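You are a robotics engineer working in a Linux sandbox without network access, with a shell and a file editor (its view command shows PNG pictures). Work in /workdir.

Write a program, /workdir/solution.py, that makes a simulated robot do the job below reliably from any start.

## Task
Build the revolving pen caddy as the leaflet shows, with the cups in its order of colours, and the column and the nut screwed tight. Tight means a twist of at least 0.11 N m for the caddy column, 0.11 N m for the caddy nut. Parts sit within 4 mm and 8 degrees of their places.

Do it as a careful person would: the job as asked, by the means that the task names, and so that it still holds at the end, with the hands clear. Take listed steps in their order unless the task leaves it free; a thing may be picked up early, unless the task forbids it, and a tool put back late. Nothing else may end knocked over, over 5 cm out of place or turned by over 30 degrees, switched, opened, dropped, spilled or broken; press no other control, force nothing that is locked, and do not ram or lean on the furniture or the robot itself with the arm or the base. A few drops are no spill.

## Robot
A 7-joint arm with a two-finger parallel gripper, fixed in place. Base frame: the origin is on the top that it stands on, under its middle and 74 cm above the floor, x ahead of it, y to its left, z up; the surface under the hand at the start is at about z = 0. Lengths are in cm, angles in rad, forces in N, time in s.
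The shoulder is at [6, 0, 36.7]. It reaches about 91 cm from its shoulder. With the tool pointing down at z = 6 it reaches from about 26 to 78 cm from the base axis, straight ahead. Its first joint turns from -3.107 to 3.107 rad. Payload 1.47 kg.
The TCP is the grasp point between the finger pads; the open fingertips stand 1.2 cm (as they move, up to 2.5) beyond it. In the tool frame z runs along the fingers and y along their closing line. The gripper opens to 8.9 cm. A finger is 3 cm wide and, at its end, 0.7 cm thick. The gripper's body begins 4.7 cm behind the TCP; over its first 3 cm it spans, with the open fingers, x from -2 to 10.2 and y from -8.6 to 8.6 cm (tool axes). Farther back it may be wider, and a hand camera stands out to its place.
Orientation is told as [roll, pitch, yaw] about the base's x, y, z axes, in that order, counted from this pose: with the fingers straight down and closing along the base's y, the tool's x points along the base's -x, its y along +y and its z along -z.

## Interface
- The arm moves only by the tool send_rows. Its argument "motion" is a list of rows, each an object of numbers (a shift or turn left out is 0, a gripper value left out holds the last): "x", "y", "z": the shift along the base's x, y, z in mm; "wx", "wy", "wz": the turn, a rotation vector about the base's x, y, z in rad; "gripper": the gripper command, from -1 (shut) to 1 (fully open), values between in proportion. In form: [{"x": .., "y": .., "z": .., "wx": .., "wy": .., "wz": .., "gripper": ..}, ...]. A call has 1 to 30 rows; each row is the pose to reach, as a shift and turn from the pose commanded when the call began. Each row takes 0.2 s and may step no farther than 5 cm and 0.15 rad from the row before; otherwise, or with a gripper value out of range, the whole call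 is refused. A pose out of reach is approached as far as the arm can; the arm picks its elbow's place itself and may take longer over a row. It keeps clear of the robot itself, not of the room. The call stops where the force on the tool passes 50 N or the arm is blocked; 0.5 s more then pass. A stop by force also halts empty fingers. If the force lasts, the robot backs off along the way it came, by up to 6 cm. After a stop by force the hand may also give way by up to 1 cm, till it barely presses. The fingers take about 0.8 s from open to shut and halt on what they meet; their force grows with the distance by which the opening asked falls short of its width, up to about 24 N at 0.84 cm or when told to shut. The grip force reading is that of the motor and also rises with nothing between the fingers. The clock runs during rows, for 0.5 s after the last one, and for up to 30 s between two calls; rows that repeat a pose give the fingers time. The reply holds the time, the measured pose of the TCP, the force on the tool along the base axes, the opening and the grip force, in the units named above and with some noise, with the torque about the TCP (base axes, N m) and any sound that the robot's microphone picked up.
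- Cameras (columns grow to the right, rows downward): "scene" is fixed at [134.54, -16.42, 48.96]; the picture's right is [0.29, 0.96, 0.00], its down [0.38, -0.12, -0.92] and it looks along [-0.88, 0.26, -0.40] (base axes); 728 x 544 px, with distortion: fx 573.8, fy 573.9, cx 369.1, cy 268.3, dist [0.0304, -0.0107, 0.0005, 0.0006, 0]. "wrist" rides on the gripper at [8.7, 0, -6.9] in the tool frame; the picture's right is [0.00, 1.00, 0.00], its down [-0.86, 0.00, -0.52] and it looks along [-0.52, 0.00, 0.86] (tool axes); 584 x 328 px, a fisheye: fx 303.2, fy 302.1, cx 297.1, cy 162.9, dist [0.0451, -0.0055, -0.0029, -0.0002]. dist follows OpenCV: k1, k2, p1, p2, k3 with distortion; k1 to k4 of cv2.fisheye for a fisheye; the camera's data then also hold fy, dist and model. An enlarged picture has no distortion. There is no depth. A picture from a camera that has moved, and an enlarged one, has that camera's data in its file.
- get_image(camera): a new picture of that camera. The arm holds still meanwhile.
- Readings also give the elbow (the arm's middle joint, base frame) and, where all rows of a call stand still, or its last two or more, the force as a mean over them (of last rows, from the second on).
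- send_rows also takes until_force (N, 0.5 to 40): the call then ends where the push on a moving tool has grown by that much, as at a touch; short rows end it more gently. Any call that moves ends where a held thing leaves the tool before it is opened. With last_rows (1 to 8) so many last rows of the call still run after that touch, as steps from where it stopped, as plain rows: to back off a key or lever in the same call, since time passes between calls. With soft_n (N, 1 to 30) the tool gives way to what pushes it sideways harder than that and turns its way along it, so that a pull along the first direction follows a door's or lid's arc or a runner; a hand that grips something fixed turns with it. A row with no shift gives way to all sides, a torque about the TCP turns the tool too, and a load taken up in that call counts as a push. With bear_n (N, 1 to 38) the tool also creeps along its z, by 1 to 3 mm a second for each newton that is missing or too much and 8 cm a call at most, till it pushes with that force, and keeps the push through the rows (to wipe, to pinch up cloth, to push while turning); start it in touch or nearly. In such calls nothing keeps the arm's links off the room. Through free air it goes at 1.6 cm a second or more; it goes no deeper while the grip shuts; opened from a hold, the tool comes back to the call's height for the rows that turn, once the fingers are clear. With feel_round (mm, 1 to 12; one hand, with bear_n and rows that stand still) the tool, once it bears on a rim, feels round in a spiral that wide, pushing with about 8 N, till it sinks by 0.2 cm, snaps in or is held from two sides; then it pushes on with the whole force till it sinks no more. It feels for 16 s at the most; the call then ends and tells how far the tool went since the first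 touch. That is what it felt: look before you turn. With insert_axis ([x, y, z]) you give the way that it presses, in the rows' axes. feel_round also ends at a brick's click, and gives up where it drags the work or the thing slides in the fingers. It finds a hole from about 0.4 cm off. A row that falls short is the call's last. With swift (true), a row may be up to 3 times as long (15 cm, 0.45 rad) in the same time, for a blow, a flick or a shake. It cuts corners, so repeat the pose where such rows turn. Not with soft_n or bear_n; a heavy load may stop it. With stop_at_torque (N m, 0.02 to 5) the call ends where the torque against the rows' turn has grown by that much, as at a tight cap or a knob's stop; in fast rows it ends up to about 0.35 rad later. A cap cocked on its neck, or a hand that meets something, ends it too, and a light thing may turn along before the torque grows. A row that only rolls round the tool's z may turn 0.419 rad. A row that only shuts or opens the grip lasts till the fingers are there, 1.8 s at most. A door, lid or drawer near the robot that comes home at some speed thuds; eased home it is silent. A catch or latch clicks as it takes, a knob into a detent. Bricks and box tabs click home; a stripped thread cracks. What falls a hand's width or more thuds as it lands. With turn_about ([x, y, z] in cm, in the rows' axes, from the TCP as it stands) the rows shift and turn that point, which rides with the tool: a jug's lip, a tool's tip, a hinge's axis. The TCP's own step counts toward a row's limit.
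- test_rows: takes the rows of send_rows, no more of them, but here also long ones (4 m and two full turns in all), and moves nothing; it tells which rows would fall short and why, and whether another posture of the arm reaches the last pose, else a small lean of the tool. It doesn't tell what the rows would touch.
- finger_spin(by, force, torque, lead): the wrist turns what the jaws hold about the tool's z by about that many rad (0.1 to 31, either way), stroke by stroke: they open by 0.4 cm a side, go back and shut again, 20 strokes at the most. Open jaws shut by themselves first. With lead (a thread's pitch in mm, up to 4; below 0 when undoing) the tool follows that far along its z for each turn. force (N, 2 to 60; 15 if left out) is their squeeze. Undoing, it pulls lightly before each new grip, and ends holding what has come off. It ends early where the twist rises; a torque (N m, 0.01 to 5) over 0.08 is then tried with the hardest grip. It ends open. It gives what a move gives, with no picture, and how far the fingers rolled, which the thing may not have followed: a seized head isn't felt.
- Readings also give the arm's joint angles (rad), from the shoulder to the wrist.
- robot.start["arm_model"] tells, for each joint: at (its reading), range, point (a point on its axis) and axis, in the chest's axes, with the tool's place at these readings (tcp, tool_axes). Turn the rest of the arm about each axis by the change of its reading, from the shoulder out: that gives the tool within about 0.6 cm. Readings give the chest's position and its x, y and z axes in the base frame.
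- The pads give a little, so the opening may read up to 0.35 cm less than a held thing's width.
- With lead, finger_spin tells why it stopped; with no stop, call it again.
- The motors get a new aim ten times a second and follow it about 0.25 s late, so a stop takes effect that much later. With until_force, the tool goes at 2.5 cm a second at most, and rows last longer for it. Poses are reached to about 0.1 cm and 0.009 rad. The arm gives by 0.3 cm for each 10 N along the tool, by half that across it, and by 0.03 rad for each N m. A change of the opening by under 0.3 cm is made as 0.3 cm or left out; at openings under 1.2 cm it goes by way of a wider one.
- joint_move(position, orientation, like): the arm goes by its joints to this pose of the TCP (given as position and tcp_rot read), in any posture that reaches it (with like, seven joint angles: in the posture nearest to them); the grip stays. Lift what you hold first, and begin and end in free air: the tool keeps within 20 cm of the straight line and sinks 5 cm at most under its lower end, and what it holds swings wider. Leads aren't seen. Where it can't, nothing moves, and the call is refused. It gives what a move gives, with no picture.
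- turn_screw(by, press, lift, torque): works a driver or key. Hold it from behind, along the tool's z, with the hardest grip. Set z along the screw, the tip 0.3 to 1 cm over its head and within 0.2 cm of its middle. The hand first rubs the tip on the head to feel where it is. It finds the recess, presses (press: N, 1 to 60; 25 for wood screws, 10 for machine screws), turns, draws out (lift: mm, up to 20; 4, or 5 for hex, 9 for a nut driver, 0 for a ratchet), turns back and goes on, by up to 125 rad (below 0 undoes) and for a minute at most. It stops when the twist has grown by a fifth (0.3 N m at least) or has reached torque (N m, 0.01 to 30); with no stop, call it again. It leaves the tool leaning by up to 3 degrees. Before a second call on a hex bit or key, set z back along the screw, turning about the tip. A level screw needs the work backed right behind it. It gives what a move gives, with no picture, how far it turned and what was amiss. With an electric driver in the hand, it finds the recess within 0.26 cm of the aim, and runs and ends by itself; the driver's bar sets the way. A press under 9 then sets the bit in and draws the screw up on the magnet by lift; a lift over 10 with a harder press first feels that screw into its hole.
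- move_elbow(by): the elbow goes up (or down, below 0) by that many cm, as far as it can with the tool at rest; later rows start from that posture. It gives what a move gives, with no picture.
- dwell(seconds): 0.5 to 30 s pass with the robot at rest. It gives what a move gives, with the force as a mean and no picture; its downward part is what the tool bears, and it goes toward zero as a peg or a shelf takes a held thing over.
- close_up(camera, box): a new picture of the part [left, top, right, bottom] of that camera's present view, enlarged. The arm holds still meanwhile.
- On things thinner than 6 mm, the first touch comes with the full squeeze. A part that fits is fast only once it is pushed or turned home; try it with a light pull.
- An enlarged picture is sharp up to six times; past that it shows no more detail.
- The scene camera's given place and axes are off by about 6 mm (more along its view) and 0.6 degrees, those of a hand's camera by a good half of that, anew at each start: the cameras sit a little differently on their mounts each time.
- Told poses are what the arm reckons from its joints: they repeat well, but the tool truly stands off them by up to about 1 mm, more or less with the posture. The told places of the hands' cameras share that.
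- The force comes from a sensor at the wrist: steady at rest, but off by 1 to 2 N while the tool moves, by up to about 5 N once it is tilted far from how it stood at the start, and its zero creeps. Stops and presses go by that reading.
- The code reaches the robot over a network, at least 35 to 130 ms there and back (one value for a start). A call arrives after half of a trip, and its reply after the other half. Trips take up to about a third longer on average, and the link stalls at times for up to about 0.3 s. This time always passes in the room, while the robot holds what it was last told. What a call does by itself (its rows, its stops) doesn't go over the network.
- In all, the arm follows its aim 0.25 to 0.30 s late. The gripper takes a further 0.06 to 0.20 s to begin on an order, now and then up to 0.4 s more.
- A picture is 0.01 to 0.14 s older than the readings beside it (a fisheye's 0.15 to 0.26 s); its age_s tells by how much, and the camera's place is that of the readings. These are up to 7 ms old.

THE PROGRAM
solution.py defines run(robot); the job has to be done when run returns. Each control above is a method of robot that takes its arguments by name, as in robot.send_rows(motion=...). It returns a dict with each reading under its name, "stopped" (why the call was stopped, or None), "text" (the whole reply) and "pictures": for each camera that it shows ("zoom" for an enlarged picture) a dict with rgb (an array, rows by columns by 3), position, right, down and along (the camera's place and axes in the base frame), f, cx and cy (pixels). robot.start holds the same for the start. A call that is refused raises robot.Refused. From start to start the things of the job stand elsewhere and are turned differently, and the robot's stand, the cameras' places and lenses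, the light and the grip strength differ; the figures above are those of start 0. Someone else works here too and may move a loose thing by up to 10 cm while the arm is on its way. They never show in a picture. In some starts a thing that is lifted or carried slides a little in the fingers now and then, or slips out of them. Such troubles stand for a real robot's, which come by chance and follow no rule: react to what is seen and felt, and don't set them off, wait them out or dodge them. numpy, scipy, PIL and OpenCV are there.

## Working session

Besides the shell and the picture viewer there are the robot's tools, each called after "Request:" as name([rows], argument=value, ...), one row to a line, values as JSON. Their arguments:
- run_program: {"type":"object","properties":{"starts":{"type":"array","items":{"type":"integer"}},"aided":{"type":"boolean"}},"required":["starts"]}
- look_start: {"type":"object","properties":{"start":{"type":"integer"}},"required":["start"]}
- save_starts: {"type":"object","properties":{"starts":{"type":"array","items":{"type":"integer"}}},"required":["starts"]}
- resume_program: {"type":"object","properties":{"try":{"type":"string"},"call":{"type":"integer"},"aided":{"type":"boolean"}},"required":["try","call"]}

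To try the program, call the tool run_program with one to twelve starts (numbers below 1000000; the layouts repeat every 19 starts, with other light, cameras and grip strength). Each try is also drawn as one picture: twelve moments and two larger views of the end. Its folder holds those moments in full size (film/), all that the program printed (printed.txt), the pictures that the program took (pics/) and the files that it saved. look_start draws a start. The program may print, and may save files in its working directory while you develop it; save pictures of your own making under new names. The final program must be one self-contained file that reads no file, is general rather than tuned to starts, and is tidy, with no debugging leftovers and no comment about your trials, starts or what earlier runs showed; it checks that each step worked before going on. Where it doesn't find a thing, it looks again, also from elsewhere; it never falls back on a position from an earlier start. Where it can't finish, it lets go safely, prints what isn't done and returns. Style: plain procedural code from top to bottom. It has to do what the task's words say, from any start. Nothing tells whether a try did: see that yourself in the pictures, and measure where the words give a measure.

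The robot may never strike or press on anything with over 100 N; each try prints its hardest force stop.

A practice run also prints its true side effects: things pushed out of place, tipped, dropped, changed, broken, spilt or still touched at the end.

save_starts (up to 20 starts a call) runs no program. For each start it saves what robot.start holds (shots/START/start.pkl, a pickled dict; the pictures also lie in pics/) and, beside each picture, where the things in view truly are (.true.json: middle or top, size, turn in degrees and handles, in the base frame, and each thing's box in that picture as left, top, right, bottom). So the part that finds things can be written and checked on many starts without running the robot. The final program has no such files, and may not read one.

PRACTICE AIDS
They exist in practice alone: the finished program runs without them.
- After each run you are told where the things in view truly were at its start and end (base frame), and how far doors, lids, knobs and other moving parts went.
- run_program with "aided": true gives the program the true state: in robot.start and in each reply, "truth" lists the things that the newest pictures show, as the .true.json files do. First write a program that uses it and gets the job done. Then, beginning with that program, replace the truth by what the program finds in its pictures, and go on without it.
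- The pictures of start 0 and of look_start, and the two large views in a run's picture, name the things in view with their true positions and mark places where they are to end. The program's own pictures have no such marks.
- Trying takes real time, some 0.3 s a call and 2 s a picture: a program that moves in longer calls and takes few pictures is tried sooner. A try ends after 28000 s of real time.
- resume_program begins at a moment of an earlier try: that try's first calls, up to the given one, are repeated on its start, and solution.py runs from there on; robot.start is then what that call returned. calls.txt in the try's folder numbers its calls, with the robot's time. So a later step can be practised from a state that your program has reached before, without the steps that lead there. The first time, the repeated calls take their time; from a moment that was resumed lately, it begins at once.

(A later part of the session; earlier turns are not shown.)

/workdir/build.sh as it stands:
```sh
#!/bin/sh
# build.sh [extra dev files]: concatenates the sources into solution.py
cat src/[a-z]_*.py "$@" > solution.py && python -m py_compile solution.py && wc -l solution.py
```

```bash
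cd /workdir && cat src/e_job.py
```

```text
# ---------------------------------------------------------------- choosing a grip

def width_of(part):
    return 2 * GRIP_ZONES[part["shape"]][0]


def grips_of(part, lean):
    """Poses in the tool frame in which the pads hold a part at this lean, with their costs, the cheapest first."""
    _, low, high = GRIP_ZONES[part["shape"]]
    tip, axis = fingertip(width_of(part)), np.array([np.sin(np.radians(lean)), 0, -np.cos(np.radians(lean))])
    span = 1.5 + (high - low) / 2
    x, depth = np.meshgrid(0.3 * np.arange(-int(span / 0.3), span / 0.3) * (lean != 0), np.arange(-span, 3, 0.1))
    places = np.unique(np.c_[x.ravel(), 0 * x.ravel(), tip - depth.ravel()], axis=0) - axis * (low + high) / 2
    line = places[:, None] + np.arange(low + 0.025, high, 0.05)[:, None] * axis
    inside = np.minimum(1.5 - np.abs(line[..., 0]), 1.75 - np.abs(line[..., 2] - tip + 1.75))
    hold = np.minimum(0.1 * np.clip(inside, 0, 0.5).sum(1), 2.0)
    cost = 1.5 / np.maximum(hold, 0.01) + 0.1 * np.linalg.norm(places + high * axis - tip * UP, axis=1)
    return [(cost[k], dict(part, p=places[k], a=axis)) for k in np.argsort(cost) if hold[k] > 0.17]


def way_out(R):
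    """The steepest direction in which open fingers slide off a part."""
    return unit(UP - R[..., 1] * R[..., 2:, 1])


def pull_of(part):
    """The shortest level shift that takes a part out from under the robot's stand."""
    shifts = np.vstack([0 * UP] + [far * circle(12) for far in (2, 4, 6, 9)])
    points = part_balls(part)[:, :3] * [1, 1, 0] + 8 * UP
    return shifts[np.argmax(box_distance(points + shifts[:, None], S["boxes"]["stand"]).min(1) > 0)]


def gripping_balls(part, margin=0.4):
    """The hand, open by this margin to either side of a part and reaching as far as when it is shut."""
    opening = width_of(part) + 2 * margin
    return hand_balls(opening) + [0, 0, fingertip(width_of(part)) - fingertip(opening), 0, 0]


def tool_poses(held, targets, cylinders):
    """The tool's poses that bring a held part to these targets, and each one's target.

    The fingertips have room there, both open and shut."""
    R = np.vstack([axes_of(t) @ turn(UP, np.arange(36) * np.pi / 18) @ axes_of(held).T for t in targets])
    index = np.repeat(np.arange(len(targets)), 36)
    p = np.array([t["p"] for t in targets])[index] - R @ held["p"]
    keep = R[:, 2, 2] < -0.4
    if keep.any():
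        balls = np.vstack([gripping_balls(held), gripping_balls(held, 0.0)])
        keep[keep] = hand_room(p[keep], R[keep], balls[balls[:, 2] > balls[:, 2].max() - 0.1], cylinders).min(1) > 0
    return p[keep], R[keep], index[keep]


def rate(held, p, R, cylinders, loose, pull=0.0):
    """The cost of each pose for taking or leaving a part, with the way out of it, and the posture at that way's end."""
    balls, out = gripping_balls(held), way_out(R)
    room = hand_room(p, R, balls, cylinders)
    cost = 0.08 * np.exp(-np.maximum(room, 0) / 0.6).sum(1) + (angle_between(R[:, :, 2], -UP) / 35) ** 2
    cost += np.mean(np.maximum(-funnel_room(p, R, balls[balls[:, 3] > 0.9]), 0), 1) + 2 * (1 - out[:, 2])
    fine, above = room.min(1) > 0, np.zeros((len(p), 7))
    for rise in (2.0, 5.0, RISE):
        if fine.any():
            at, axes = (p + rise * out)[fine], R[fine]
            fine[fine] = ((hand_room(at, axes, balls, cylinders).min(1) > 0)
                          & (hand_room(at + pull, axes, part_balls(held), loose).min(1) > -0.3))
    for rise in (0.0, RISE / 2, RISE):
        if fine.any():
            q, usable = postures((p + rise * out)[fine], R[fine], above[fine] if rise else None)
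            above[fine] = q
            cost[fine] += 0.3 * np.maximum(np.abs(q[:, 4]) - 0.6, 0)
            cost[fine] += 4 * np.maximum(q[:, 3] - S["range"][3, 1] + 0.2, 0)
            fine[fine] = usable & (arm_room(q, cylinders) > 0)
    return np.where(fine, cost + posture_cost(above) + np.maximum(np.abs(above[:, 6]) - 2.5, 0), np.inf), above


def plan(part, goals, leans):
    """The best way to take a part so that it can be left at one of the goals: its cost, pose and posture, or None."""
    loose = cylinders_of(without(part, S["parts"]))
    around = np.vstack([loose, cylinders_of(S["built"])])
    at_pick = np.vstack([around, cylinders_of([part])])
    best = None
    for lean in leans:
        tried = []
        for cost, held in grips_of(part, lean):
            cost += (1 + abs(lean) / 15) * (lean != 0) * (part["a"][2] > 0.6)
            if len(tried) >= 10 or (best and cost + best[4] * 0.6 > best[0]):
                break
            if any(np.linalg.norm(held["p"] - other) < 0.22 * 1.3 ** len(tried) for other in tried):
                continue
            p, R, _ = tool_poses(held, [part], around)
            there = tool_poses(held, goals, around) if len(p) else (p,)
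            if len(there[0]):
                tried.append(held["p"])
                taking, q = rate(held, p, R, at_pick, loose, pull_of(part))
                k = np.argmin(taking + 0.4 * joint_travel(q))
                if taking[k] < np.inf:
                    both = taking[k] + 0.4 * joint_travel(q[k]) + rate(held, *there[:2], around, loose)[0].min()
                    if cost + both < (best[0] if best else np.inf):
                        best = cost + both, p[k], R[k], q[k], both
    return best and best[:4]


def building_site():
    """Where the foot stands, or else the nearest place on the board where the large deck clears the robot's stand."""
    places = S["base"] + plan_grid((9, 9), 0.25, 0).reshape(-1, 3)
    apart, gap = np.linalg.norm(places - S["base"], axis=1), box_distance(places + 7 * UP, S["boxes"]["stand"])
    if gap[np.argmin(apart)] > 10.2 or len(S["done"]) > 1:
        return S["base"]
    return places[np.argmin(apart + 50 * (gap < 10.8) + 20 * (off_board(places) > -6.5))]


def floor_room(places, part):
    """How far places on the board are from the other parts, the block, the stand and where the caddy grows."""
    room = np.linalg.norm(places - building_site(), axis=1) - (10.5 if part["shape"] == "large deck" else 12.0)
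    for cylinder in cylinders_of(without(part, S["parts"])):
        room = np.minimum(room, cylinder_distance(places + 0.3 * UP, cylinder))
    for name, (middle, axes, half) in S["boxes"].items():
        if name != "board":
            room = np.minimum(room, box_distance(places, (middle, axes, half + 30 * UP)))
    return room


def free_spots(part, size):
    """A few places on the board with so much room round them and more."""
    middle, axes, _ = S["boxes"]["board"]
    places = middle + plan_grid(BOARD_HALF - size - 1.5, 1.5, BOARD_TOP).reshape(-1, 3) @ axes.T
    room = floor_room(places, part)
    for place in S["tried"]:
        room = np.minimum(room, np.linalg.norm((places - place)[:, :2], axis=1) - 7)
    reach = np.linalg.norm((places - S["pivots"][0])[:, :2], axis=1)
    cost = (0.5 * np.maximum(6 + size - room, 0) + 0.15 * np.maximum(np.abs(reach - 46) - 9, 0)
            + 0.03 * np.linalg.norm(places - part["p"], axis=1) + 0.2 * np.maximum(off_board(places) + 7, 0))
    chosen = []
    for k in np.argsort(cost):
        if len(chosen) < 4 and room[k] > size + 0.7 and all(np.linalg.norm(places[k] - c) > 6 for c in chosen):
            chosen.append(places[k])
    return chosen


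def standing_goals(part):
    return [dict(part, p=spot, a=UP) for spot in free_spots(part, radius_of(part))]


def tilted_goals(part, tilt):
    """The ways in which a part may touch down on the free spots with its axis at this tilt."""
    size, goals = max(radius_of(part), height_of(part) / 2), []
    for spot, side in itertools.product(free_spots(part, size), circle(4) @ S["boxes"]["board"][1].T):
        a = np.cos(np.radians(tilt)) * UP + np.sin(np.radians(tilt)) * side
        goal = dict(part, p=spot - a * height_of(part) / 2, a=a)
        goals.append(dict(goal, p=goal["p"] + (BOARD_TOP - lowest(goal)) * UP))
    return goals


def lying_goals(part):
    """A few ways in which a part may lie on a free spot so that it can be stood up from there."""
    parts, goals = S["parts"], []
    for goal in tilted_goals(part, 90):
        S["parts"] = without(part, parts) + [goal]
        if len(goals) < 3 and plan(goal, standing_goals(goal), (45, -45)):
            goals.append(goal)
    S["parts"] = parts
    return goals


def choose(part, step):
    """The plan for a part's next move, its goals and its step: to its place if possible, else to a free spot.

    There it is stood up, or left so little tilted that it comes to stand, or laid down for a better grip.
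    One that rests up on the caddy may also be taken down as it is."""
    tilt = angle_between(part["a"], UP)
    direct = (0,) if part["shape"] in SCREWED else (0, 8, 14, 21)
    options = [(lambda: [place_of(step)], direct)] * (step is not None)
    options += [(lambda: standing_goals(part), (0, 15, 25, 45, 35, 55))]
    if tilt < 45 and height_of(part) < 2.5 * radius_of(part):
        options += [(lambda: tilted_goals(part, 25), (25, 35, 45, 55, 65, 75))]
    else:
        options += [(lambda: lying_goals(part), (90, 70, 45, 135, 120))]
    if lowest(part) > 3:
        options += [(lambda: tilted_goals(part, tilt), (tilt, abs(tilt - 15)))]
    for rank, (goals_of, leans) in enumerate(options):
        goals = goals_of()
        best = goals and plan(part, goals, dict.fromkeys(side * lean for lean in leans for side in (1, -1)))
        if best:
            return best[1:], goals, step if rank == 0 else None
    raise NoGrip("there is no way to grip the " + name_of(part))


# ---------------------------------------------------------------- taking a part

def replace(part, new):
    S["parts"] = without(part, S["parts"]) + [new] * bool(new)
    if not new:
        raise Trouble("the " + name_of(part) + " is not where it was")
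    return new


def look_closer(part):
    return replace(part, inspect(part, without(part, S["parts"]) + S["built"]))


def is_upright(part):
    return angle_between(part["a"], UP) < 7


def refit_neighbours(part, view):
    """Corrects the places of the parts that stand next to this one."""
    for other in without(part, S["parts"]):
        if is_upright(other) and np.linalg.norm(other["p"] - part["p"]) < 9:
            rest = without(other, S["parts"]) + S["built"]
            found, = fit([other], [view], (0.6, 0.4, 0.3, 0.2, 0.12), slack=STANDING, others=rest)
            borne, count = support(found, [view], others=rest)
            if borne > 0.55 and count > 40:
                other["p"] = found["p"]


def measure(part):
    """Measures a loose part from where the hand is, and from the side as well if it isn't upright."""
    others = without(part, S["parts"]) + S["built"]
    view = look(middle_of(part), np.hypot(radius_of(part), height_of(part) / 2) + 2.5)
    refit_neighbours(part, view)
    found, score = best_fit(part["shape"], part["colour"], middle_of(part), [view], others, [part])
    if score < 0.42:
        return look_closer(part)
    same = np.linalg.norm(middle_of(found) - middle_of(part)) < 0.6 and abs(found["a"] @ part["a"]) > 0.97
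    if same and part.get("views"):
        found, = fit([part], part["views"] + [view], (0.2, 0.12, 0.1), others=others)
        found, = fit([found], [view], (0.4, 0.3, 0.2, 0.1), slack=(0.1, 0.1, 0.02, 0.004, 0.004, 0.02), others=others)
    elif not is_upright(found):
        return replace(part, inspect(found, others))
    return replace(part, dict(rested(found, [view], others), views=part.get("views") if same else None, fresh=S["p"]))


def go_near(p, R, q):
    """Goes to a pose in free air; a small step is made directly."""
    if np.linalg.norm(p - S["p"]) < 2.5 and turn_between(S["R"], R) < 16:
        slide(p, R)
    elif not travel(p, R, q):
        raise Trouble("there is no clear way there")


def opening_for(part, p, R):
    """The widest opening with which the fingers have room on their way down to a part."""
    way, cylinders = p + np.outer([0, 2, 5], way_out(R)), cylinders_of(S["parts"] + S["built"])
    for margin in (0.9, 0.75, 0.6, 0.4):
        if hand_room(way, np.tile(R, (3, 1, 1)), gripping_balls(part, margin), cylinders).min() > 0:
            break
    return width_of(part) + 2 * margin


def is_between_fingers(part):
    view = look(S["p"] + S["R"] @ [0, 0, 3], 8.0)
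    others = without(part, S["parts"]) + S["built"]
    found, = fit([part], [view], (0.5, 0.3, 0.2, 0.12), slack=TURNING, others=others)
    borne, count = support(found, [view], others=others, loose=0.08)
    miss = found["p"] - part["p"]
    aside = np.linalg.norm(np.cross(miss, unit(middle_of(part) - view["position"])))
    return count < 25 or (borne > 0.3 and aside < 0.55 and np.linalg.norm(miss) < 1.2)


def is_holding():
    return S["held"] is not None and abs(S["opening"] - width_of(S["held"])) < 0.5


def check_hold():
    if not is_holding():
        raise Trouble("the " + name_of(S["held"]) + " is not in the fingers")


def grip(part, step):
    """Grips a part for its next move; returns that move's goals and its step, or None for a free spot."""
    part = replace(part, dict(part, fresh=None))
    if not is_upright(part) and not part.get("views"):
        part = look_closer(part)
    for _ in range(5):
        (p, R, q), goals, direct = choose(part, step)
        opening = opening_for(part, p, R)
        if abs(S["opening"] - opening) > 0.25:
            set_opening(opening)
        go_near(p + RISE * way_out(R), R, q)
        if part.get("fresh") is not None and np.linalg.norm(part["fresh"] - S["p"]) < 6:
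            break
        part = measure(part)
    else:
        raise Trouble("the " + name_of(part) + " could not be measured")
    astray = slide(p, R, 0.5, until_force=5) or np.linalg.norm(S["p"] - p) > 0.5 or not is_between_fingers(part)
    if not astray:
        set_opening(0.0)
        note(S["robot"].dwell(seconds=0.5))
    if astray or abs(S["opening"] - width_of(part)) > 0.45:
        S["shunned"].append(q)
        set_opening(opening)
        slide(p + RISE * way_out(R), R)
        raise Trouble("the fingers missed the " + name_of(part))
    held = in_tool(part)
    S["held"] = posed(held, held["p"] * [1, 0, 1], swing(held["a"], held["a"] * [1, 0, 1]) @ axes_of(held))
    S["parts"] = without(part, S["parts"])
    return goals, direct


def lift():
    pull = pull_of(in_room(S["held"]))
    if pull.any():
        slide(S["p"] + pull + 0.4 * UP, step=0.5, until_force=6)
    slide(S["p"] + RISE * way_out(S["R"]), step=1.5)
    check_hold()


def pushes_of(part):
    """The tool's poses behind a part, with the fingertips low, and the way in which each would push it."""
    leans = [np.eye(3)] + [turn(axis, angle) for angle in (0.3, 0.6, 0.9) for axis in circle(8)]
    points, floor = part_balls(part)[:, :3] - middle_of(part), BOARD_TOP * (off_board(middle_of(part)) < 2)
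    poses = []
    for way, lean, roll in itertools.product(circle(24), leans, np.arange(4) * np.pi / 2):
        R = lean @ turn(UP, np.arctan2(way[1], way[0]) + roll) @ TOOL_DOWN
< truncated lines 316-391 >
...   x, y, _ = (R @ axes_of(held)[:, 0]).T
            toward = S["pivots"][0] - S["base"]
            cost += 1.5 * np.cos(SEATS[held["shape"]][0] * (np.arctan2(y, x) - np.arctan2(toward[1], toward[0])))
        k = np.argmin(cost)
        if cost[k] < np.inf:
            return goals[index[k]]["p"] - R[k] @ held["p"], R[k], q[k], goals[index[k]]
    raise Trouble("there is no way to set the " + name_of(held) + " down")


def go_over(goals):
    """Carries the held part to above one of the goals; returns that goal."""
    p, R, q, goal = placing(goals)
    S["tried"].append(middle_of(goal))
    go_near(p + RISE * UP, R, q)
    check_hold()
    return goal


def aligned(goal):
    """The tool's pose that puts the held part at a goal with the least turn."""
    R = swing(S["R"] @ S["held"]["a"], goal["a"]) @ S["R"]
    return goal["p"] - R @ S["held"]["p"], R


def looking_height(goal, step):
    """The lowest height over its goal at which the caddy hides little of the held part from the camera."""
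    p, R = aligned(goal)
    least, points = 1.3 + (0 if step is None else STEPS[step][3]), part_balls(goal)[:, :3]
    for height in np.arange(least, RISE, 1.0):
        hidden = thickness(cylinders_of(S["built"]), p + R @ CAMERA_AT + height * UP, points + height * UP) > 0
        if hidden.mean() < 0.1:
            return height
    return RISE


def hover(goal, goals, step):
    """Brings the held part exactly over its goal, or else another one, by a picture; returns the goal as seen there.

    The hand backs off from a touch on the way, for the part may have slid down in the fingers."""
    for _ in range(4):
        (p, R), height = aligned(goal), looking_height(goal, step)
        if slide(p + height * UP, R, 0.5, until_force=5):
            slide(S["p"] + 1.3 * UP)
        view = look(S["p"] + S["R"] @ [0, 0, 4], 9.0)
        check_hold()
        measure_held(view)
        if step is not None:
            if not refit_caddy([view], goal["p"][2], [in_room(S["held"])]):
                raise Trouble("the caddy is not where it was")
            goal = place_of(step)
        p, R = aligned(goal)
        room = hand_room(p[None], R[None], gripping_balls(goal), cylinders_of(S["parts"] + S["built"])).min()
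        if room < -0.25 or turn_between(S["R"], R) > 12:
            slide(S["p"] + (RISE - height) * UP, step=1.5)
            goal = go_over(goals if step is None else [goal])
        elif np.linalg.norm((p - S["p"])[:2]) < 0.7 and abs(p[2] + height - S["p"][2]) < 0.9:
            slide(p + height * UP, R)
            return goal
    raise Trouble("the " + name_of(goal) + " can't be brought over its place")


def height_over(goal):
    return in_room(S["held"])["p"][2] - goal["p"][2]


def lower(goal, allowed):
    """Lowers the held part till it bears, more firmly where a bevel has to guide it; tells whether it got home.

    The last bit of the way is the slowest."""
    for force in (5, 8, 12):
        first = height_over(goal) - allowed - 0.2
        if first < 0.3 or not slide(S["p"] - first * UP, step=0.25, until_force=force):
            slide(S["p"] - (height_over(goal) + 0.4) * UP, step=0.1, until_force=force)
        check_hold()
        if height_over(goal) < allowed:
            return True
    return False


def screw_down(goal):
    """Turns the column or the nut till it is tight, and tells whether it got so and went all the way down."""
    level = S["p"][2] - height_over(goal)
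    if angle_between(S["R"][:, 2], -UP) > 2.5 or np.linalg.norm((S["p"] - goal["p"])[:2]) > 0.2:
        set_opening(width_of(goal) + 1.4)
        slide(np.r_[goal["p"][:2], S["p"][2]], swing(S["R"][:, 2], -UP) @ S["R"], 0.3)
    for _ in range(5):
        reply = note(S["robot"].finger_spin(by=20, force=15, torque=TWIST, lead=1.0))
        if reply["stopped"]:
            return "torque" in reply["stopped"] and S["p"][2] < level + 0.5
    return False


def set_down(goals, step):
    """Carries the held part to one of the goals and lowers it home; returns that goal."""
    goal = go_over(goals)
    allowed = 0.28 if step is None or goal["shape"] in DECK_OF else THREAD if goal["shape"] in SCREWED else 0.6
    for attempt in range(3):
        goal = hover(goal, goals, step)
        start = S["p"]
        if lower(goal, allowed + 0.25 * attempt * (step is None)):
            return goal
        if attempt and step is not None:
            note(S["robot"].send_rows(motion=[row([0, 0, 0])] * 3, bear_n=8, feel_round=3, insert_axis=[0, 0, -1]))
            if height_over(goal) < allowed:
                return goal
        slide(np.r_[S["p"][:2], start[2]], step=1.0)
    raise Trouble("the " + name_of(goal) + " won't go down")


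def let_go(goal, screwed=False):
    """Leaves the held part at its goal, screwed tight if so told, and draws the hand back; returns the part."""
    part = dict(goal, spin=in_room(S["held"])["spin"], views=None, moves=goal.get("moves", 0) + 1)
    tight = screw_down(goal) if screwed else True
    set_opening(width_of(part) + 0.8)
    S["parts"].append(part)
    S["held"], S["tried"] = None, []
    slide(S["p"] + 3 * UP, step=0.75)
    slide(S["p"] + (RISE - 3) * UP)
    if not tight:
        raise Trouble("the " + name_of(part) + " did not get tight")
    return part


def is_seated(step, views):
    """Whether the pictures show a step's part in its place."""
    part, others = place_of(step), S["parts"] + [place_of(other) for other in S["done"] - {step}]
    found, = fit([part], views, (0.3, 0.2, 0.12, 0.1), slack=(0.5, 0.5, 0.08, 0.03, 0.03, 0.1), others=others)
    near = np.linalg.norm(found["p"] - part["p"]) < 0.36 and angle_between(found["a"], UP) < 5
    return near and support(found, views, others=others)[0] > 0.33


def confirm(part, step, views):
    """Counts a part in if the pictures show it in its place."""
    loose, S["parts"] = S["parts"], without(part, S["parts"])
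    if part["shape"] in SEATS:
        S["spins"][part["shape"]] = part["spin"]
    S["done"].add(step)
    rebuild()
    if not (refit_caddy(views, part["p"][2]) and is_seated(step, views)):
        S["parts"] = loose
        S["done"].remove(step)
        rebuild()
    return step in S["done"]


# ---------------------------------------------------------------- the job

def in_the_way():
    """The loose parts that the foot or the large deck would meet, cover or hem in."""
    site, near = building_site(), []
    for part in S["parts"]:
        gap = np.linalg.norm((part_balls(part)[:, :3] - site)[:, :2], axis=1).min()
        if gap < (7.0 if part["shape"] in ("ring", "large deck") else 10.7 if is_upright(part) else 12.7):
            near.append(part)
    return near


def shift_foot(site):
    """Lifts the foot a little by its spindle and stands it on the site."""
    set_opening(3.5)
    R = turn(UP, np.arange(12) * np.pi / 6) @ TOOL_DOWN
    low = np.tile(S["base"] + 6.1 * UP, (len(R), 1))
    room = hand_room(low, R, hand_balls(3.5), cylinders_of(S["parts"])).min(1)
    if not go_to_best(low + RISE * UP, R, 20 * np.maximum(1 - room, 0)):
        raise Trouble("there is no clear way to the foot")
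    if not refit_caddy([look(S["base"] + 3 * UP, 9.0)], 0.0):
        raise Trouble("the foot is not where it was")
    if not slide(S["base"] + 6.1 * UP, step=0.5, until_force=5):
        set_opening(0.0)
        note(S["robot"].dwell(seconds=0.5))
        if abs(S["opening"] - 1.4) < 0.4:
            start = S["p"]
            slide(start + 1.2 * UP, step=0.3)
            slide(start + 1.2 * UP + site - S["base"], step=0.4, until_force=15)
            slide(S["p"] - 1.8 * UP, step=0.2, until_force=10)
            S["base"] = S["base"] + (S["p"] - start) * [1, 1, 0]
            rebuild()
        set_opening(3.5)
    slide(S["p"] + RISE * UP)
    if not refit_caddy([look(S["base"] + 3 * UP, 9.0)], 0.0):
        raise Trouble("the foot is not where it was put")


def move(part, step):
    """Takes a part to its place in the caddy or, without a step or if that can't be done at once, to a free spot."""
    if step is not None and part["shape"] not in SCREWED and np.linalg.norm(part["p"] - place_of(step)["p"]) < 1.0:
        others = without(part, S["parts"]) + S["built"]
        if confirm(part, step, close_views(part, others, close_views(part, others))):
            return
    goals, step = grip(part, step)
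    screwed = step is not None and part["shape"] in SCREWED
    started = screwed and np.linalg.norm(in_room(S["held"])["p"] - goals[0]["p"]) < THREAD
    if not started:
        lift()
    part = let_go(goals[0] if started else set_down(goals, step), screwed)
    if step is not None and not confirm(part, step, [look(middle_of(part), radius_of(part) + 7)]):
        raise Trouble("the " + name_of(part) + " does not sit in its place")


def due_moves(step):
    """The moves that a step calls for, each a part and its step, or None for a free spot."""
    if STEPS[step][0] in ("ring", "large deck") and in_the_way():
        return [(part, None) for part in in_the_way()]
    due = [part for part in S["parts"] if (part["shape"], part["colour"]) == STEPS[step][:2]]
    if not due:
        raise Trouble("the " + name_of(place_of(step)) + " is not to be found")
    return [(part, step) for part in sorted(due, key=lambda part: (part["p"][2] < 5, not is_upright(part)))]


def parts_near(place, distance, but):
    """The small loose parts near a place that were seldom shifted, the nearest first, but not those of some moves."""
    parts = [part for part in S["parts"] if part["shape"] not in (*SEATS, "column") and part.get("moves", 0) < 2
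             and np.linalg.norm(part["p"] - place) < distance and all(part is not other for other, _ in but)]
    return sorted(parts, key=lambda part: np.linalg.norm(part["p"] - place))


def make_one(moves):
    """Makes the first of these moves for which there is a grip; tells whether there was one."""
    for part, step in moves:
        with contextlib.suppress(NoGrip):
            move(part, step)
            return True
    return False


def has_grip_alone(part):
    """Whether a part could be gripped if no other loose part were near."""
    parts, S["parts"] = S["parts"], [part]
    try:
        return bool(choose(part, None))
    except NoGrip:
        return False
    finally:
        S["parts"] = parts


def advance(step):
    """Makes the next move towards a step.

    Parts lying near the caddy are stood up before its cups hem them in.  Where a part can't be
    gripped even after a close look, its neighbours make room, or else it is pushed clear."""
    if building_site() is not S["base"] and not in_the_way():
        shift_foot(building_site())
        return
    moves = due_moves(step)
    near = parts_near(S["base"], 22, moves) if STEPS[step][0] == "cup" else []
    if make_one([(part, None) for part in near if not is_upright(part)] + moves):
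        return
    moves = due_moves(step)
    stuck = moves[0][0]
    if not stuck.get("views"):
        look_closer(stuck)
        return
    if not has_grip_alone(stuck) and push_clear(stuck):
        return
    if not make_one([(part, None) for part in parts_near(stuck["p"], 16, moves)]) and not push_clear(stuck):
        raise Trouble("the " + name_of(stuck) + " can be neither gripped nor pushed")


def check_caddy():
    """Looks at the caddy from all round and counts out any cup or pot that has left its seat."""
    views, middle = [], S["base"] + 10 * UP
    for _ in range(3):
        if aim_camera(middle, 30, 35, views):
            views.append(look(middle, 14.0))
    if views and refit_caddy(views, 0.0):
        for step, part in zip(sorted(S["done"]), S["built"]):
            others = without(part, S["built"])
            if part["shape"] not in DECK_OF or support(part, views, others=others)[1] < 40 or is_seated(step, views):
                continue
            if not is_seated(step, close_views(part, others, close_views(part, others))):
                S["done"].remove(step)
        rebuild()


def put_down():
    """Gets rid of what the hand holds: on one of the free spots if it can, else straight below."""
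    for _ in range(4):
        if is_holding():
            with contextlib.suppress(Trouble, S["robot"].Refused):
                lift()
                part = in_room(S["held"])
                let_go(set_down(standing_goals(part) + tilted_goals(part, 25) + tilted_goals(part, 90), None))
    if is_holding():
        while not slide(S["p"] - 10 * UP, step=0.4, until_force=4) and S["p"][2] > 1.5:
            pass
        set_opening(S["opening"] + 1.0)
        slide(S["p"] + RISE * UP)
    S["held"] = None


def look_again():
    """Maps the caddy and the loose parts afresh."""
    set_opening(0.0)
    views = board_views()
    if not views:
        raise Trouble("the camera can't get over the board")
    find_caddy(views)
    survey(views)
    top = max((part for part in S["built"] if part["shape"] not in DECK_OF), key=lambda part: part["p"][2])
    if aim_camera(middle_of(top), 25, 25):
        refit_caddy([look(middle_of(top), 11.0)], top["p"][2])


def look_round():
    """Maps the board, the things beside it, the foot and the loose parts."""
    views = first_look()
    map_clutter(views)
    if not (find_foot(views) or find_foot(board_views((-20, 0, 20), 8)) or find_foot(board_views((-20, 0, 20), -8))):
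        raise Trouble("the foot is not to be seen")
    survey(views)
    map_clutter(views)


def build():
    """Works through the leaflet's steps; after any trouble it empties the hand and looks again."""
    troubles, mapped = 0, False
    for _ in range(100):
        try:
            if not steps_left():
                check_caddy()
                if steps_left():
                    raise Trouble("a part has left its seat")
                return
            if mapped:
                advance(steps_left()[0])
            elif S["built"]:
                put_down()
                look_again()
            else:
                look_round()
            mapped = True
        except (Trouble, S["robot"].Refused) as trouble:
            troubles, mapped = troubles + 1, False
            if troubles > 12:
                raise Trouble(trouble) from trouble
            print("Trying again:", trouble)
    raise Trouble("the work does not get on")


def withdraw():
    """Takes the hand up and away from the work."""
    high = ladder(S["q"])[-1]
    with contextlib.suppress(Trouble, S["robot"].Refused):
        if not travel(*[v[0] for v in forward(high)[:2]], high):
            slide(S["p"] + RISE * UP, step=0.5, until_force=5)


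def run(robot):
    begin(robot)
    try:
        build()
        print("The caddy is built.")
    except Trouble as trouble:
        put_down()
        print("Gave up:", trouble)
        left = [name_of(dict(shape=STEPS[step][0], colour=STEPS[step][1])) for step in steps_left()]
        print("Not done:", ", ".join(left) or "the last look at the caddy")
    withdraw()
```

```bash
cd /workdir && ./build.sh dev/tail.py && timeout 500 python dev/simplan.py 0 3 9 2>&1 | tail -20
```

```text
2058 solution.py
0 None cpu 26 leaf 99 pot* 0>0; nut* 45>45; collar 14>14; bluecup 8>8; greencup 14>14; orangecup 8>8; pot 21>0
3 None cpu 78 leaf 8.1 redcup* 0>0; orangecup* 0>0; pot* 0>0; nut_ 2>0; greencup_ 3>0; greencup* 35>55; nut_ 0>0; nut* 46>45
9 None cpu 57 leaf 5.3 yellowcup* 0>0; pot* 0>0; largedeck 8>8; collar* 33>55; greencup 14>14; nut* 36>55; pot* 35>55; pot* 35>55
```

```bash
cd /workdir && sed -n 314,395p src/e_job.py; cat dev/tail.py
```

```text
    for way, lean, roll in itertools.product(circle(24), leans, np.arange(4) * np.pi / 2):
        R = lean @ turn(UP, np.arctan2(way[1], way[0]) + roll) @ TOOL_DOWN
        tip = middle_of(part) + way * (np.min(points @ way) - 2.2)
        tip[2] = floor + 0.35 + np.abs(R[2]) @ [1.5, 0.7, 0]
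        poses.append((tip - fingertip(0.0) * R[:, 2], R, way))
    return map(np.array, zip(*poses))


def best_push(part):
    """The tool's pose and the way that push a part to where it has most room, or None."""
    p, R, ways = pushes_of(part)
    others, start = cylinders_of(without(part, S["parts"]) + S["built"]), middle_of(part) * [1, 1, 0] + BOARD_TOP * UP
    ends = start + PUSH * ways
    cost = angle_between(R[:, :, 2], -UP) / 20 - np.minimum(floor_room(ends, part), 6)
    cost -= 2 * np.abs(ways @ part["a"])
    fine = off_board(ends) < max(off_board(start), -4) + 0.3
    for share in (0.3, 0.6, 1.0):
        points = part_balls(part)[:, :3] + 0.3 * UP + share * PUSH * ways[:, None]
        fine &= room_distance(points, others, 9.0).min(1) > -0.05
    for ahead, rise in ((0, RISE), (0, 5), (0, 2), (0, 0), (PUSH / 2, 0), (PUSH + 1, 0), (PUSH, 4), (PUSH, RISE)):
        if fine.any():
            at, around = p + ahead * ways + rise * UP, others if ahead else np.vstack([others, cylinders_of([part])])
            q, usable = postures(at[fine], R[fine])
            cost[fine] += 0.1 * posture_cost(q) + 0.05 * joint_travel(q) + np.maximum(np.abs(q[:, 6]) - 2.5, 0)
            fine[fine] = (usable & (arm_room(q, others) > 0)
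                          & (hand_room(at[fine], R[fine], hand_balls(0.0), around).min(1) > 0))
    k = np.argmin(np.where(fine, cost, np.inf))
    return (p[k], R[k], ways[k]) if fine[k] else None


def push_clear(part):
    """Slides a part a little way with the shut fingers and measures it anew; tells whether there was a way to."""
    push = part.get("moves", 0) < 5 and best_push(part)
    if not push:
        return False
    p, R, way = push
    q = postures(p + RISE * UP, R)[0][0]
    set_opening(0.0)
    go_near(p + RISE * UP, R, q)
    if slide(p, R, 0.5, until_force=5) or slide(p + (PUSH + 1) * way, R, 0.25, until_force=6):
        S["shunned"].append(q)
    gone = max((S["p"] - p) @ way, 0)
    slide(S["p"] - min(gone, 1) * way)
    slide(S["p"] + RISE * UP, step=1.5)
    look_closer(replace(part, dict(part, p=part["p"] + max(gone - 1, 0) * way, moves=part.get("moves", 0) + 1)))
    return True


# ---------------------------------------------------------------- leaving a part

def measure_held(view):
    """Finds how the part really sits in the fingers."""
    part, slack = in_room(S["held"]), (0.5, 0.03, 0.5, 0.003, 0.15, 0.05)
    starts = [part] + [moved(part, S["R"] @ [x, 0, z], S["R"] @ [0, angle, 0])
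                       for angle in (0, -0.25, 0.25, -0.55, 0.55, -0.85, 0.85)
                       for x, z in ((0, 0), (0, 0.5), (0, -0.5), (0.6, 0), (-0.6, 0), (0, 1.1), (0, 1.7))]
    best = None, 0.0
    for k, start in enumerate(starts):
        found, = fit([start], [view], (0.5, 0.4, 0.3, 0.2, 0.12, 0.08)[2 * (k == 0):], False, slack, S["R"], S["built"])
        apart = np.linalg.norm(found["p"] - part["p"])
        best = max(best, (found, support(found, [view], False, S["built"], 0.03)[0] - 0.04 * apart), key=lambda b: b[1])
        if best[0] is found and apart < 0.3 and best[1] > (0.5 if part["shape"] in SEATS else 0.67):
            break
    if best[1] < 0.3:
        raise Trouble("the " + name_of(part) + " is not to be made out in the fingers")
    S["held"] = in_tool(best[0])


def placing(goals):
    """The best pose for leaving the held part at one of the goals, the posture above it and that goal."""
    held, loose = S["held"], cylinders_of(S["parts"])
    around = np.vstack([loose, cylinders_of(S["built"])])
    p, R, index = tool_poses(dict(held, p=held["p"] - 0.1 * held["a"]), goals, around)
    if len(p):
        cost, q = rate(held, p, R, around, loose)
        cost += 0.4 * joint_travel(q) + 0.3 * index
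        if held["shape"] in SEATS:
            x, y, _ = (R @ axes_of(held)[:, 0]).T
            toward = S["pivots"][0] - S["base"]
            cost += 1.5 * np.cos(SEATS[held["shape"]][0] * (np.arctan2(y, x) - np.arctan2(toward[1], toward[0])))
        k = np.argmin(cost)
        if cost[k] < np.inf:


# ---- development only: records the replies
import pickle as _pickle, time as _time, traceback as _tb
np.set_printoptions(precision=2, suppress=True, linewidth=200)
_LOG, _SNAP, _EV, _GRID = [], {}, [], {}
def _ev(*a):
    _EV.append('%4d ' % (len(_LOG) - 1) + ' '.join(('%.2f' % x if isinstance(x, float) else str(x)) for x in a))
def _strip(p): return {k: v for k, v in p.items() if k != 'views'} if p else p
def _desc(p): return '%s p%s t%.0f' % (name_of(p), p['p'], angle_between(p['a'], UP)) if isinstance(p, dict) else p
class _Rec:
    def __init__(self, robot):
        self._r, self.start, self.Refused = robot, robot.start, robot.Refused
        _LOG.append(('start', {}, robot.start, 0))
    def __getattr__(self, name):
        def call(**kw):
            try:
                r = getattr(self._r, name)(**kw)
            except self.Refused as e:
                _LOG.append((name, kw, str(e), _time.process_time())); _ev('REFUSED', name, str(e)[:200]); raise
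            keep = dict(r, pictures={c: dict(p, rgb=None) for c, p in r.get('pictures', {}).items()})
            _LOG.append((name, kw, keep, _time.process_time()))
            if name in ('get_image', 'close_up'):
                s = {k: (v.copy() if hasattr(v, 'copy') else v) for k, v in S.items() if k not in ('robot', 'clutter')}
                s.update(parts=[_strip(p) for p in S['parts']], held=_strip(S['held']))
                _SNAP[len(_LOG) - 1] = s
            if r.get('stopped') and 'as much as was asked' not in r['stopped']: _ev('STOP', name, r['stopped'][:200])
            if r.get('sound') or 'sound' in r.get('text', ''): _ev('SOUND', r.get('sound') or r['text'][r['text'].index('sound'):][:90])
            return r
        return call
def _watch(name, say):
    f = globals()[name]
    def g(*a, **k):
        r = f(*a, **k); m = say(r, *a)
        if m is not None: _ev(name, *m)
        return r
    globals()[name] = g
_watch('measure', lambda r, p: (_desc(r), 'moved', middle_of(r) - middle_of(p)))
_watch('inspect', lambda r, p, o: (_desc(p), '->', _desc(r)))
_watch('grip', lambda r, p, s: (name_of(p), 'step', r[1], 'w', S['opening'], 'tilt', angle_between(S['R'][:, 2], -UP), 'held', S['held']['p'], S['held']['a']))
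_watch('measure_held', lambda r, v: (S['held']['p'], S['held']['a'], float(support(in_room(S['held']), [v], False, S['built'], .03)[0])))
_watch('refit_caddy', lambda r, *a: (r, S['base'], np.array(list(S['spins'].values())), _last[0], _last[1]))
_watch('lower', lambda r, g, a: (name_of(g), height_over(g), r))
_watch('screw_down', lambda r, g: (r, height_over(g), S['p'] - S['base']))
_sup, _last = support, [0, 0, 0]
def support(p, *a, **k):
    r = _sup(p, *a, **k); _last[:] = float(r[0]), r[1], p; return r
_watch('is_seated', lambda r, s, v: (name_of(place_of(s)), bool(r), _last[0], _last[1], _last[2]['p'] - place_of(s)['p']))
_watch('is_between_fingers', lambda r, p: (bool(r), _last[0], _last[1], _last[2]['p'] - p['p']))
_watch('follow', lambda r, q: (S['q'] - q,))
_watch("push_clear", lambda r, p: (_desc(p), r, S["p"]))
_watch('survey', lambda r, v: (len(S['parts']), 'missing', missing_parts()))
_watch('travel', lambda r, *a: None if r else ('FAILED', a[0]))
def _init(self, m):
    Exception.__init__(self, m); _ev('TROUBLE', m)
Trouble.__init__ = _init
_la, _n = look_again, [0]
def look_again():
    _n[0] += 1
    if _n[0] > _MAX_TROUBLES: raise RuntimeError('dev limit')
    _la()
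_MAX_TROUBLES = 7
_run = run
def run(robot):
    try:
        _run(_Rec(robot))
    except Exception as e:
        _ev(_tb.format_exc()); print(repr(e)[:200])
    finally:
        _LOG[0] = ('start', {}, dict(robot.start), 0)
        _pickle.dump((_LOG, _SNAP, np.float16(S['clutter'])), open('log2.pkl', 'wb'))
        open('events.txt', 'w').write('\n'.join(_EV) + '\n')
        print('done', len(S['done']), 'calls', len(_LOG), 'cpu', round(_time.process_time()))
```

```bash
cd /workdir && cat src/d_look.py
```

```text
# ---------------------------------------------------------------- looking

def look(target=None, radius=None):
    """A picture from where the hand is; given a target, an enlarged one of so wide a ring round it."""
    robot = S["robot"]
    note(robot.dwell(seconds=0.5))
    if target is None:
        return view_of(robot.get_image(camera="wrist")["pictures"]["wrist"])
    right, down, along = CAMERA_AXES @ S["R"].T
    lens = dict(robot.start["pictures"]["wrist"], right=right, down=down, along=along)
    lens["position"] = S["p"] + S["R"] @ CAMERA_AT
    size = np.array(lens["rgb"].shape[1::-1])
    half = np.clip(lens["f"] * radius / np.linalg.norm(target - lens["position"]), 30, size[1] / 2)
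    middle = np.clip(pixels(lens, target), half, size - half)
    box = [int(v) for v in np.r_[middle - half, middle + half]]
    return view_of(robot.close_up(camera="wrist", box=box)["pictures"]["zoom"])


def joint_travel(q):
    """A measure of how far the arm has to go to these postures."""
    return np.abs(q - S["q"]) @ [1.0, 1.0, 0.0, 0.7, 0.4, 0.4, 0.25]


def go_to_best(p, R, cost, gap=1.5):
    """Travels to the cheapest of these poses that the arm can reach with room to spare."""
    q, usable = postures(p, R)
    p, R, q, cost = p[usable], R[usable], q[usable], cost[usable]
    if len(q):
        cylinders, balls = cylinders_of(S["parts"] + S["built"]), carried_balls(S["opening"])
        room = np.minimum(hand_room(p, R, balls, cylinders), funnel_room(p, R, balls) + gap).min(1)
        room = np.minimum(room, arm_room(q, cylinders))
        cost = cost + 0.5 * joint_travel(q) + np.maximum(0, np.abs(q[:, 4]) - 0.8) + posture_cost(q)
        for k in [k for k in np.argsort(cost) if room[k] > gap][:6]:
            if travel(p[k], R[k], q[k]):
                return True
    return False


def aim_camera(target, distance, tilt=25.0, earlier=(), across=None, along=0 * UP, others=()):
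    """Points the camera at a target from about this tilt, past the other parts and not as in earlier views.

    With across, the picture's long side lies in that direction; with along, the camera rather looks along that line."""
    sights = np.vstack([UP] + [np.cos(t) * UP + np.sin(t) * circle(12) for t in np.radians([13, 26, 40, 54])])
    cost = np.abs(angle_between(sights, UP) - tilt) / 15 - 8 * np.minimum(np.abs(sights @ along), 0.6)
    near = target + np.vstack([1.5 * circle(6), 0 * UP])
    cost += [6 * np.mean(thickness(cylinders_of(others), target + distance * s, near) > 0) for s in sights]
    lines = target + sights[:, None] * np.arange(3, 15)[:, None]
    cost += 6 * (box_distance(lines, S["boxes"]["stand"]).min(1) < 0.5)
    for view in earlier:
        cost += np.maximum(0, 50 - angle_between(sights, view["position"] - target)) / 10
    aimed = turn(UP, np.arange(12) * np.pi / 6) @ TOOL_DOWN @ turn(np.array([0.0, 1.0, 0.0]), 0.44)
    R = np.vstack([frame(sight) @ aimed for sight in sights])
    sights, cost = np.repeat(sights, 12, 0), np.repeat(cost, 12)
    cost += angle_between(R[:, :, 2], -UP) / 40
    if across is not None:
        cost += 4 * (1 - np.abs(R[:, :, 1] @ across))
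    for view in earlier:
        cost += 0.7 * (1 + R[:, :, 1] @ view["right"])
    for farther in (1.0, 1.25, 1.6):
        if go_to_best(target + farther * distance * sights - R @ CAMERA_AT, R, cost):
            return True
    return False


def board_views(spread=(-28, -9, 9, 28), aside=0.0):
    """Pictures from high over the board, from its nearer end to the other."""
    middle, axes, _ = S["boxes"]["board"]
    targets = [middle + axes @ [along, aside, 0] for along in spread]
    if np.linalg.norm(targets[0] - S["p"]) > np.linalg.norm(targets[-1] - S["p"]):
        targets.reverse()
    return [look() for target in targets if aim_camera(target, 46, 0, across=axes[:, 1])]


def fit_board(views, mount):
    board, = fit([find_board(views)], views, (2.0, 1.5, 1.0, 0.7, 0.5), slack=STANDING, mount=mount)
    S["boxes"]["board"] = board["p"] * [1, 1, 0], axes_of(board), np.r_[BOARD_HALF + 0.2, BOARD_TOP]
    for view in views:
        board_colour(view)
    return support(board, views, loose=0.3)[0]


def first_look():
    """Finds the board, keeping high over the table; returns the pictures."""
    set_opening(0.0)
    slide(np.r_[S["p"][:2], np.clip(S["p"][2] + 4, 40, 52)])
    views, side = [], np.sign(S["p"][1]) or 1.0
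    for bearings in ((45, 0, -45), (-72, 72)):
        for bearing in side * np.radians(bearings):
            R = turn(UP, bearing) @ turn(np.array([1.0, 0.0, 0.0]), -0.45) @ turn(UP, np.pi / 2) @ TOOL_DOWN
            p = S["pivots"][0] * [1, 1, 0] + turn(UP, bearing) @ [44, 0, 56] - R @ CAMERA_AT
            if go_to_best(p[None], R[None], np.zeros(1)):
                views.append(look())
        if views and fit_board(views, False) > 0.3:
            views += board_views()
            if fit_board(views, True) > 0.3:
                return views
        S["boxes"].pop("board", None)
    raise Trouble("the kit's board is not to be seen")


def close_views(part, others, views=()):
    """The earlier views and, if the camera can get there, an enlarged one of this part from a new side."""
    middle, size = middle_of(part), np.hypot(radius_of(part), height_of(part) / 2)
    along = part["a"] * (part["shape"] in DECK_OF and abs(part["a"][2]) < 0.5)
    if aim_camera(middle, 17 + size, 32, views, along=along, others=others):
        return [*views, look(middle, size + 2.5)]
    return list(views)


def find_foot(views):
    """Finds the foot, and from close pictures of it how the camera sits on the hand; tells whether it did."""
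    for foot, _ in find("foot", "dark", views, []):
        close = []
        for _ in range(4):
            close = close_views(foot, [], close)
        foot, = fit([foot], close, (0.8, 0.6, 0.4, 0.3, 0.2, 0.12, 0.1), slack=STANDING, mount=True)
        if len(close) > 1 and support(foot, close)[0] > 0.4:
            S["base"], S["done"] = np.r_[foot["p"][:2], BOARD_TOP], {0}
            rebuild()
            above = postures(S["base"] + 32 * UP, TOOL_DOWN)[0][0]
            S["lean back"] = min(S["lean back"], above[1] - 0.1)
            return True
    return False


def find_block(views):
    """Maps the wooden block and the column, if the column stands in it."""
    known = S["parts"] + S["built"]
    places = [S["boxes"]["block"][0]] if "block" in S["boxes"] else spots("block", "wood", views, known, [2.5])
    starts = [dict(shape="column", colour="steel", p=np.r_[(place + shift)[:2], BLOCK_FLOOR], a=UP)
              for place in [place for place in places if off_board(place) < -2][:3] for shift in 0.7 * circle(5)]
    columns = [fit([start], views, (1.0, 0.7, 0.5, 0.3, 0.2), slack=STANDING, others=known)[0] for start in starts]
    column = max(columns, key=lambda c: support(c, views, others=known)[0], default=None)
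    if column and support(column, views, others=known)[0] > (0.42 if "block" in S["boxes"] else 0.33):
        S["boxes"]["block"] = column["p"] * [1, 1, 0], S["boxes"]["board"][1], BLOCK_HALF
        S["parts"].append(column)
        return True
    return False


# ---------------------------------------------------------------- the caddy and the loose parts

def place_of(step):
    """The part of a step as it is to sit in the caddy."""
    shape, colour, level, _, seat = STEPS[step]
    p = S["base"] + level * UP
    if seat is not None:
        count, spread = SEATS[DECK_OF[shape]][:2]
        p = p + turn(UP, S["spins"].get(DECK_OF[shape], 0.0) - seat * 2 * np.pi / count) @ [spread, 0, 0]
    return dict(shape=shape, colour=colour, p=p, a=UP, spin=S["spins"].get(shape, 0.0))


def rebuild():
    S["built"] = [place_of(step) for step in sorted(S["done"])]


def without(part, parts):
    return [other for other in parts if other is not part]


def refit_caddy(views, level, others=(), reach=0.3):
    """Corrects the caddy's place and its decks' turn by the parts near a level; False if they aren't there."""
    core = [part for part in S["built"] if part["shape"] not in DECK_OF and part["p"][2] + height_of(part) > level - 6]
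    others = [*others, *S["parts"], *(part for part in S["built"] if all(part is not c for c in core))]
    best, fitted = (0.0, None), core
    for wide in (reach, 1.0, 1.5):
        if best[0] < 0.5:
            start = [best_spin(part, views, others + without(part, fitted)) if part["shape"] in SEATS else part
                     for part in fitted]
            fitted = fit(start, views, np.geomspace(wide, 0.1, 4 + int(3 * wide)), slack=TURNING, others=others)
            borne, count = np.array([support(part, views, others=others + without(part, fitted)) for part in fitted]).T
            if count.sum() < 40:
                return True
            best = max(best, (borne @ count / count.sum(), fitted), key=lambda b: b[0])
    if best[0] < 0.33:
        return False
    S["base"] = S["base"] + (best[1][0]["p"] - core[0]["p"]) * [1, 1, 0]
    S["spins"].update({part["shape"]: part["spin"] for part in best[1] if part["shape"] in SEATS})
    rebuild()
    return True


def find_caddy(views):
    """Finds the caddy where it stood, or else where its widest part shows in these pictures."""
    widest = max(S["built"], key=radius_of)
    places = [S["base"]] + spots(widest["shape"], widest["colour"], views, [])[:3]
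    for place in places + [place + shift for shift in 1.5 * circle(4) for place in places]:
        S["base"] = np.r_[place[:2], BOARD_TOP]
        rebuild()
        if refit_caddy(views, 0.0, reach=0.6):
            return
    S["base"] = places[0]
    rebuild()


def rested(part, views, others, within=0.3):
    """A part that stands about upright on the board, on the table or in the block, put exactly so."""
    floor = BOARD_TOP * (off_board(part["p"]) < 0)
    if part["shape"] == "column" and "block" in S["boxes"] and box_distance(part["p"], S["boxes"]["block"]) < 0:
        floor, within = BLOCK_FLOOR, 0.8
    if angle_between(part["a"], UP) < 6 and abs(part["p"][2] - floor) < within:
        level = posed(part, np.r_[middle_of(part)[:2], floor], swing(part["a"], UP) @ axes_of(part))
        part, = fit([level], views, np.geomspace(within, 0.1, 4), slack=STANDING, others=others)
        if floor == BLOCK_FLOOR:
            S["boxes"]["block"] = part["p"] * [1, 1, 0], *S["boxes"]["block"][1:]
    return part


def inspect(part, others):
    """A part as close pictures from two or three sides show it, or None if it isn't there."""
    views = close_views(part, others)
    for last in (False, True):
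        views = close_views(part, others, views)
        found, score = best_fit(part["shape"], part["colour"], middle_of(part), views, others, [part])
        if score > 0.5 and (last or part["shape"] not in DECK_OF or open_end(found, views) > 0.05):
            return dict(rested(found, views, others), views=views)
        part = found if score > 0.3 else part
    return None


def steps_left():
    return sorted(set(range(len(STEPS))) - S["done"])


def missing_parts():
    wanted = [STEPS[step][:2] for step in steps_left()]
    for part in S["parts"]:
        wanted.remove((part["shape"], part["colour"]))
    return sorted(wanted, key=lambda kind: list(SPOT_SIZES).index(kind[0]))


def add_parts(views):
    """Puts the missing parts on the map, as far as these pictures show them; doubtful ones get a close look."""
    doubtful = []
    for shape, colour in missing_parts():
        if shape == "column" and find_block(views):
            continue
        found = find(shape, colour, views, S["parts"] + S["built"])
        if found:
            part = rested(found[0][0], views, S["parts"] + S["built"], 1.4)
            S["parts"].append(part)
            if found[0][1] < 0.5 or off_board(middle_of(part)) > 0:
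                doubtful.append([part] + [other for other, _ in found[1:3]])
    for candidates in doubtful:
        rest = without(candidates[0], S["parts"])
        part = next(filter(None, (inspect(candidate, rest + S["built"]) for candidate in candidates)), None)
        S["parts"] = rest + [part] * bool(part)


def survey(views):
    """Maps the loose parts anew, looking farther round the board while some are missing."""
    known = S["parts"] + S["built"]
    S["parts"] = [part for part in S["parts"] if score_of(part, views, without(part, known)) > 0.38]
    S["unmapped"] = 11.0
    due = place_of(steps_left()[0])
    if known[1:] and (due["shape"], due["colour"]) in missing_parts() and support(due, views, True, known)[0] > 0.25:
        S["parts"] += filter(None, [inspect(due, S["parts"] + S["built"])])
    add_parts(views)
    for spread, aside in (((-40, -14, 14, 40), -16), ((-40, -14, 14, 40), 16)):
        if missing_parts():
            views = views + board_views(spread, aside)
            add_parts(views)
    S["unmapped"], S["tried"] = -10.0, []
```

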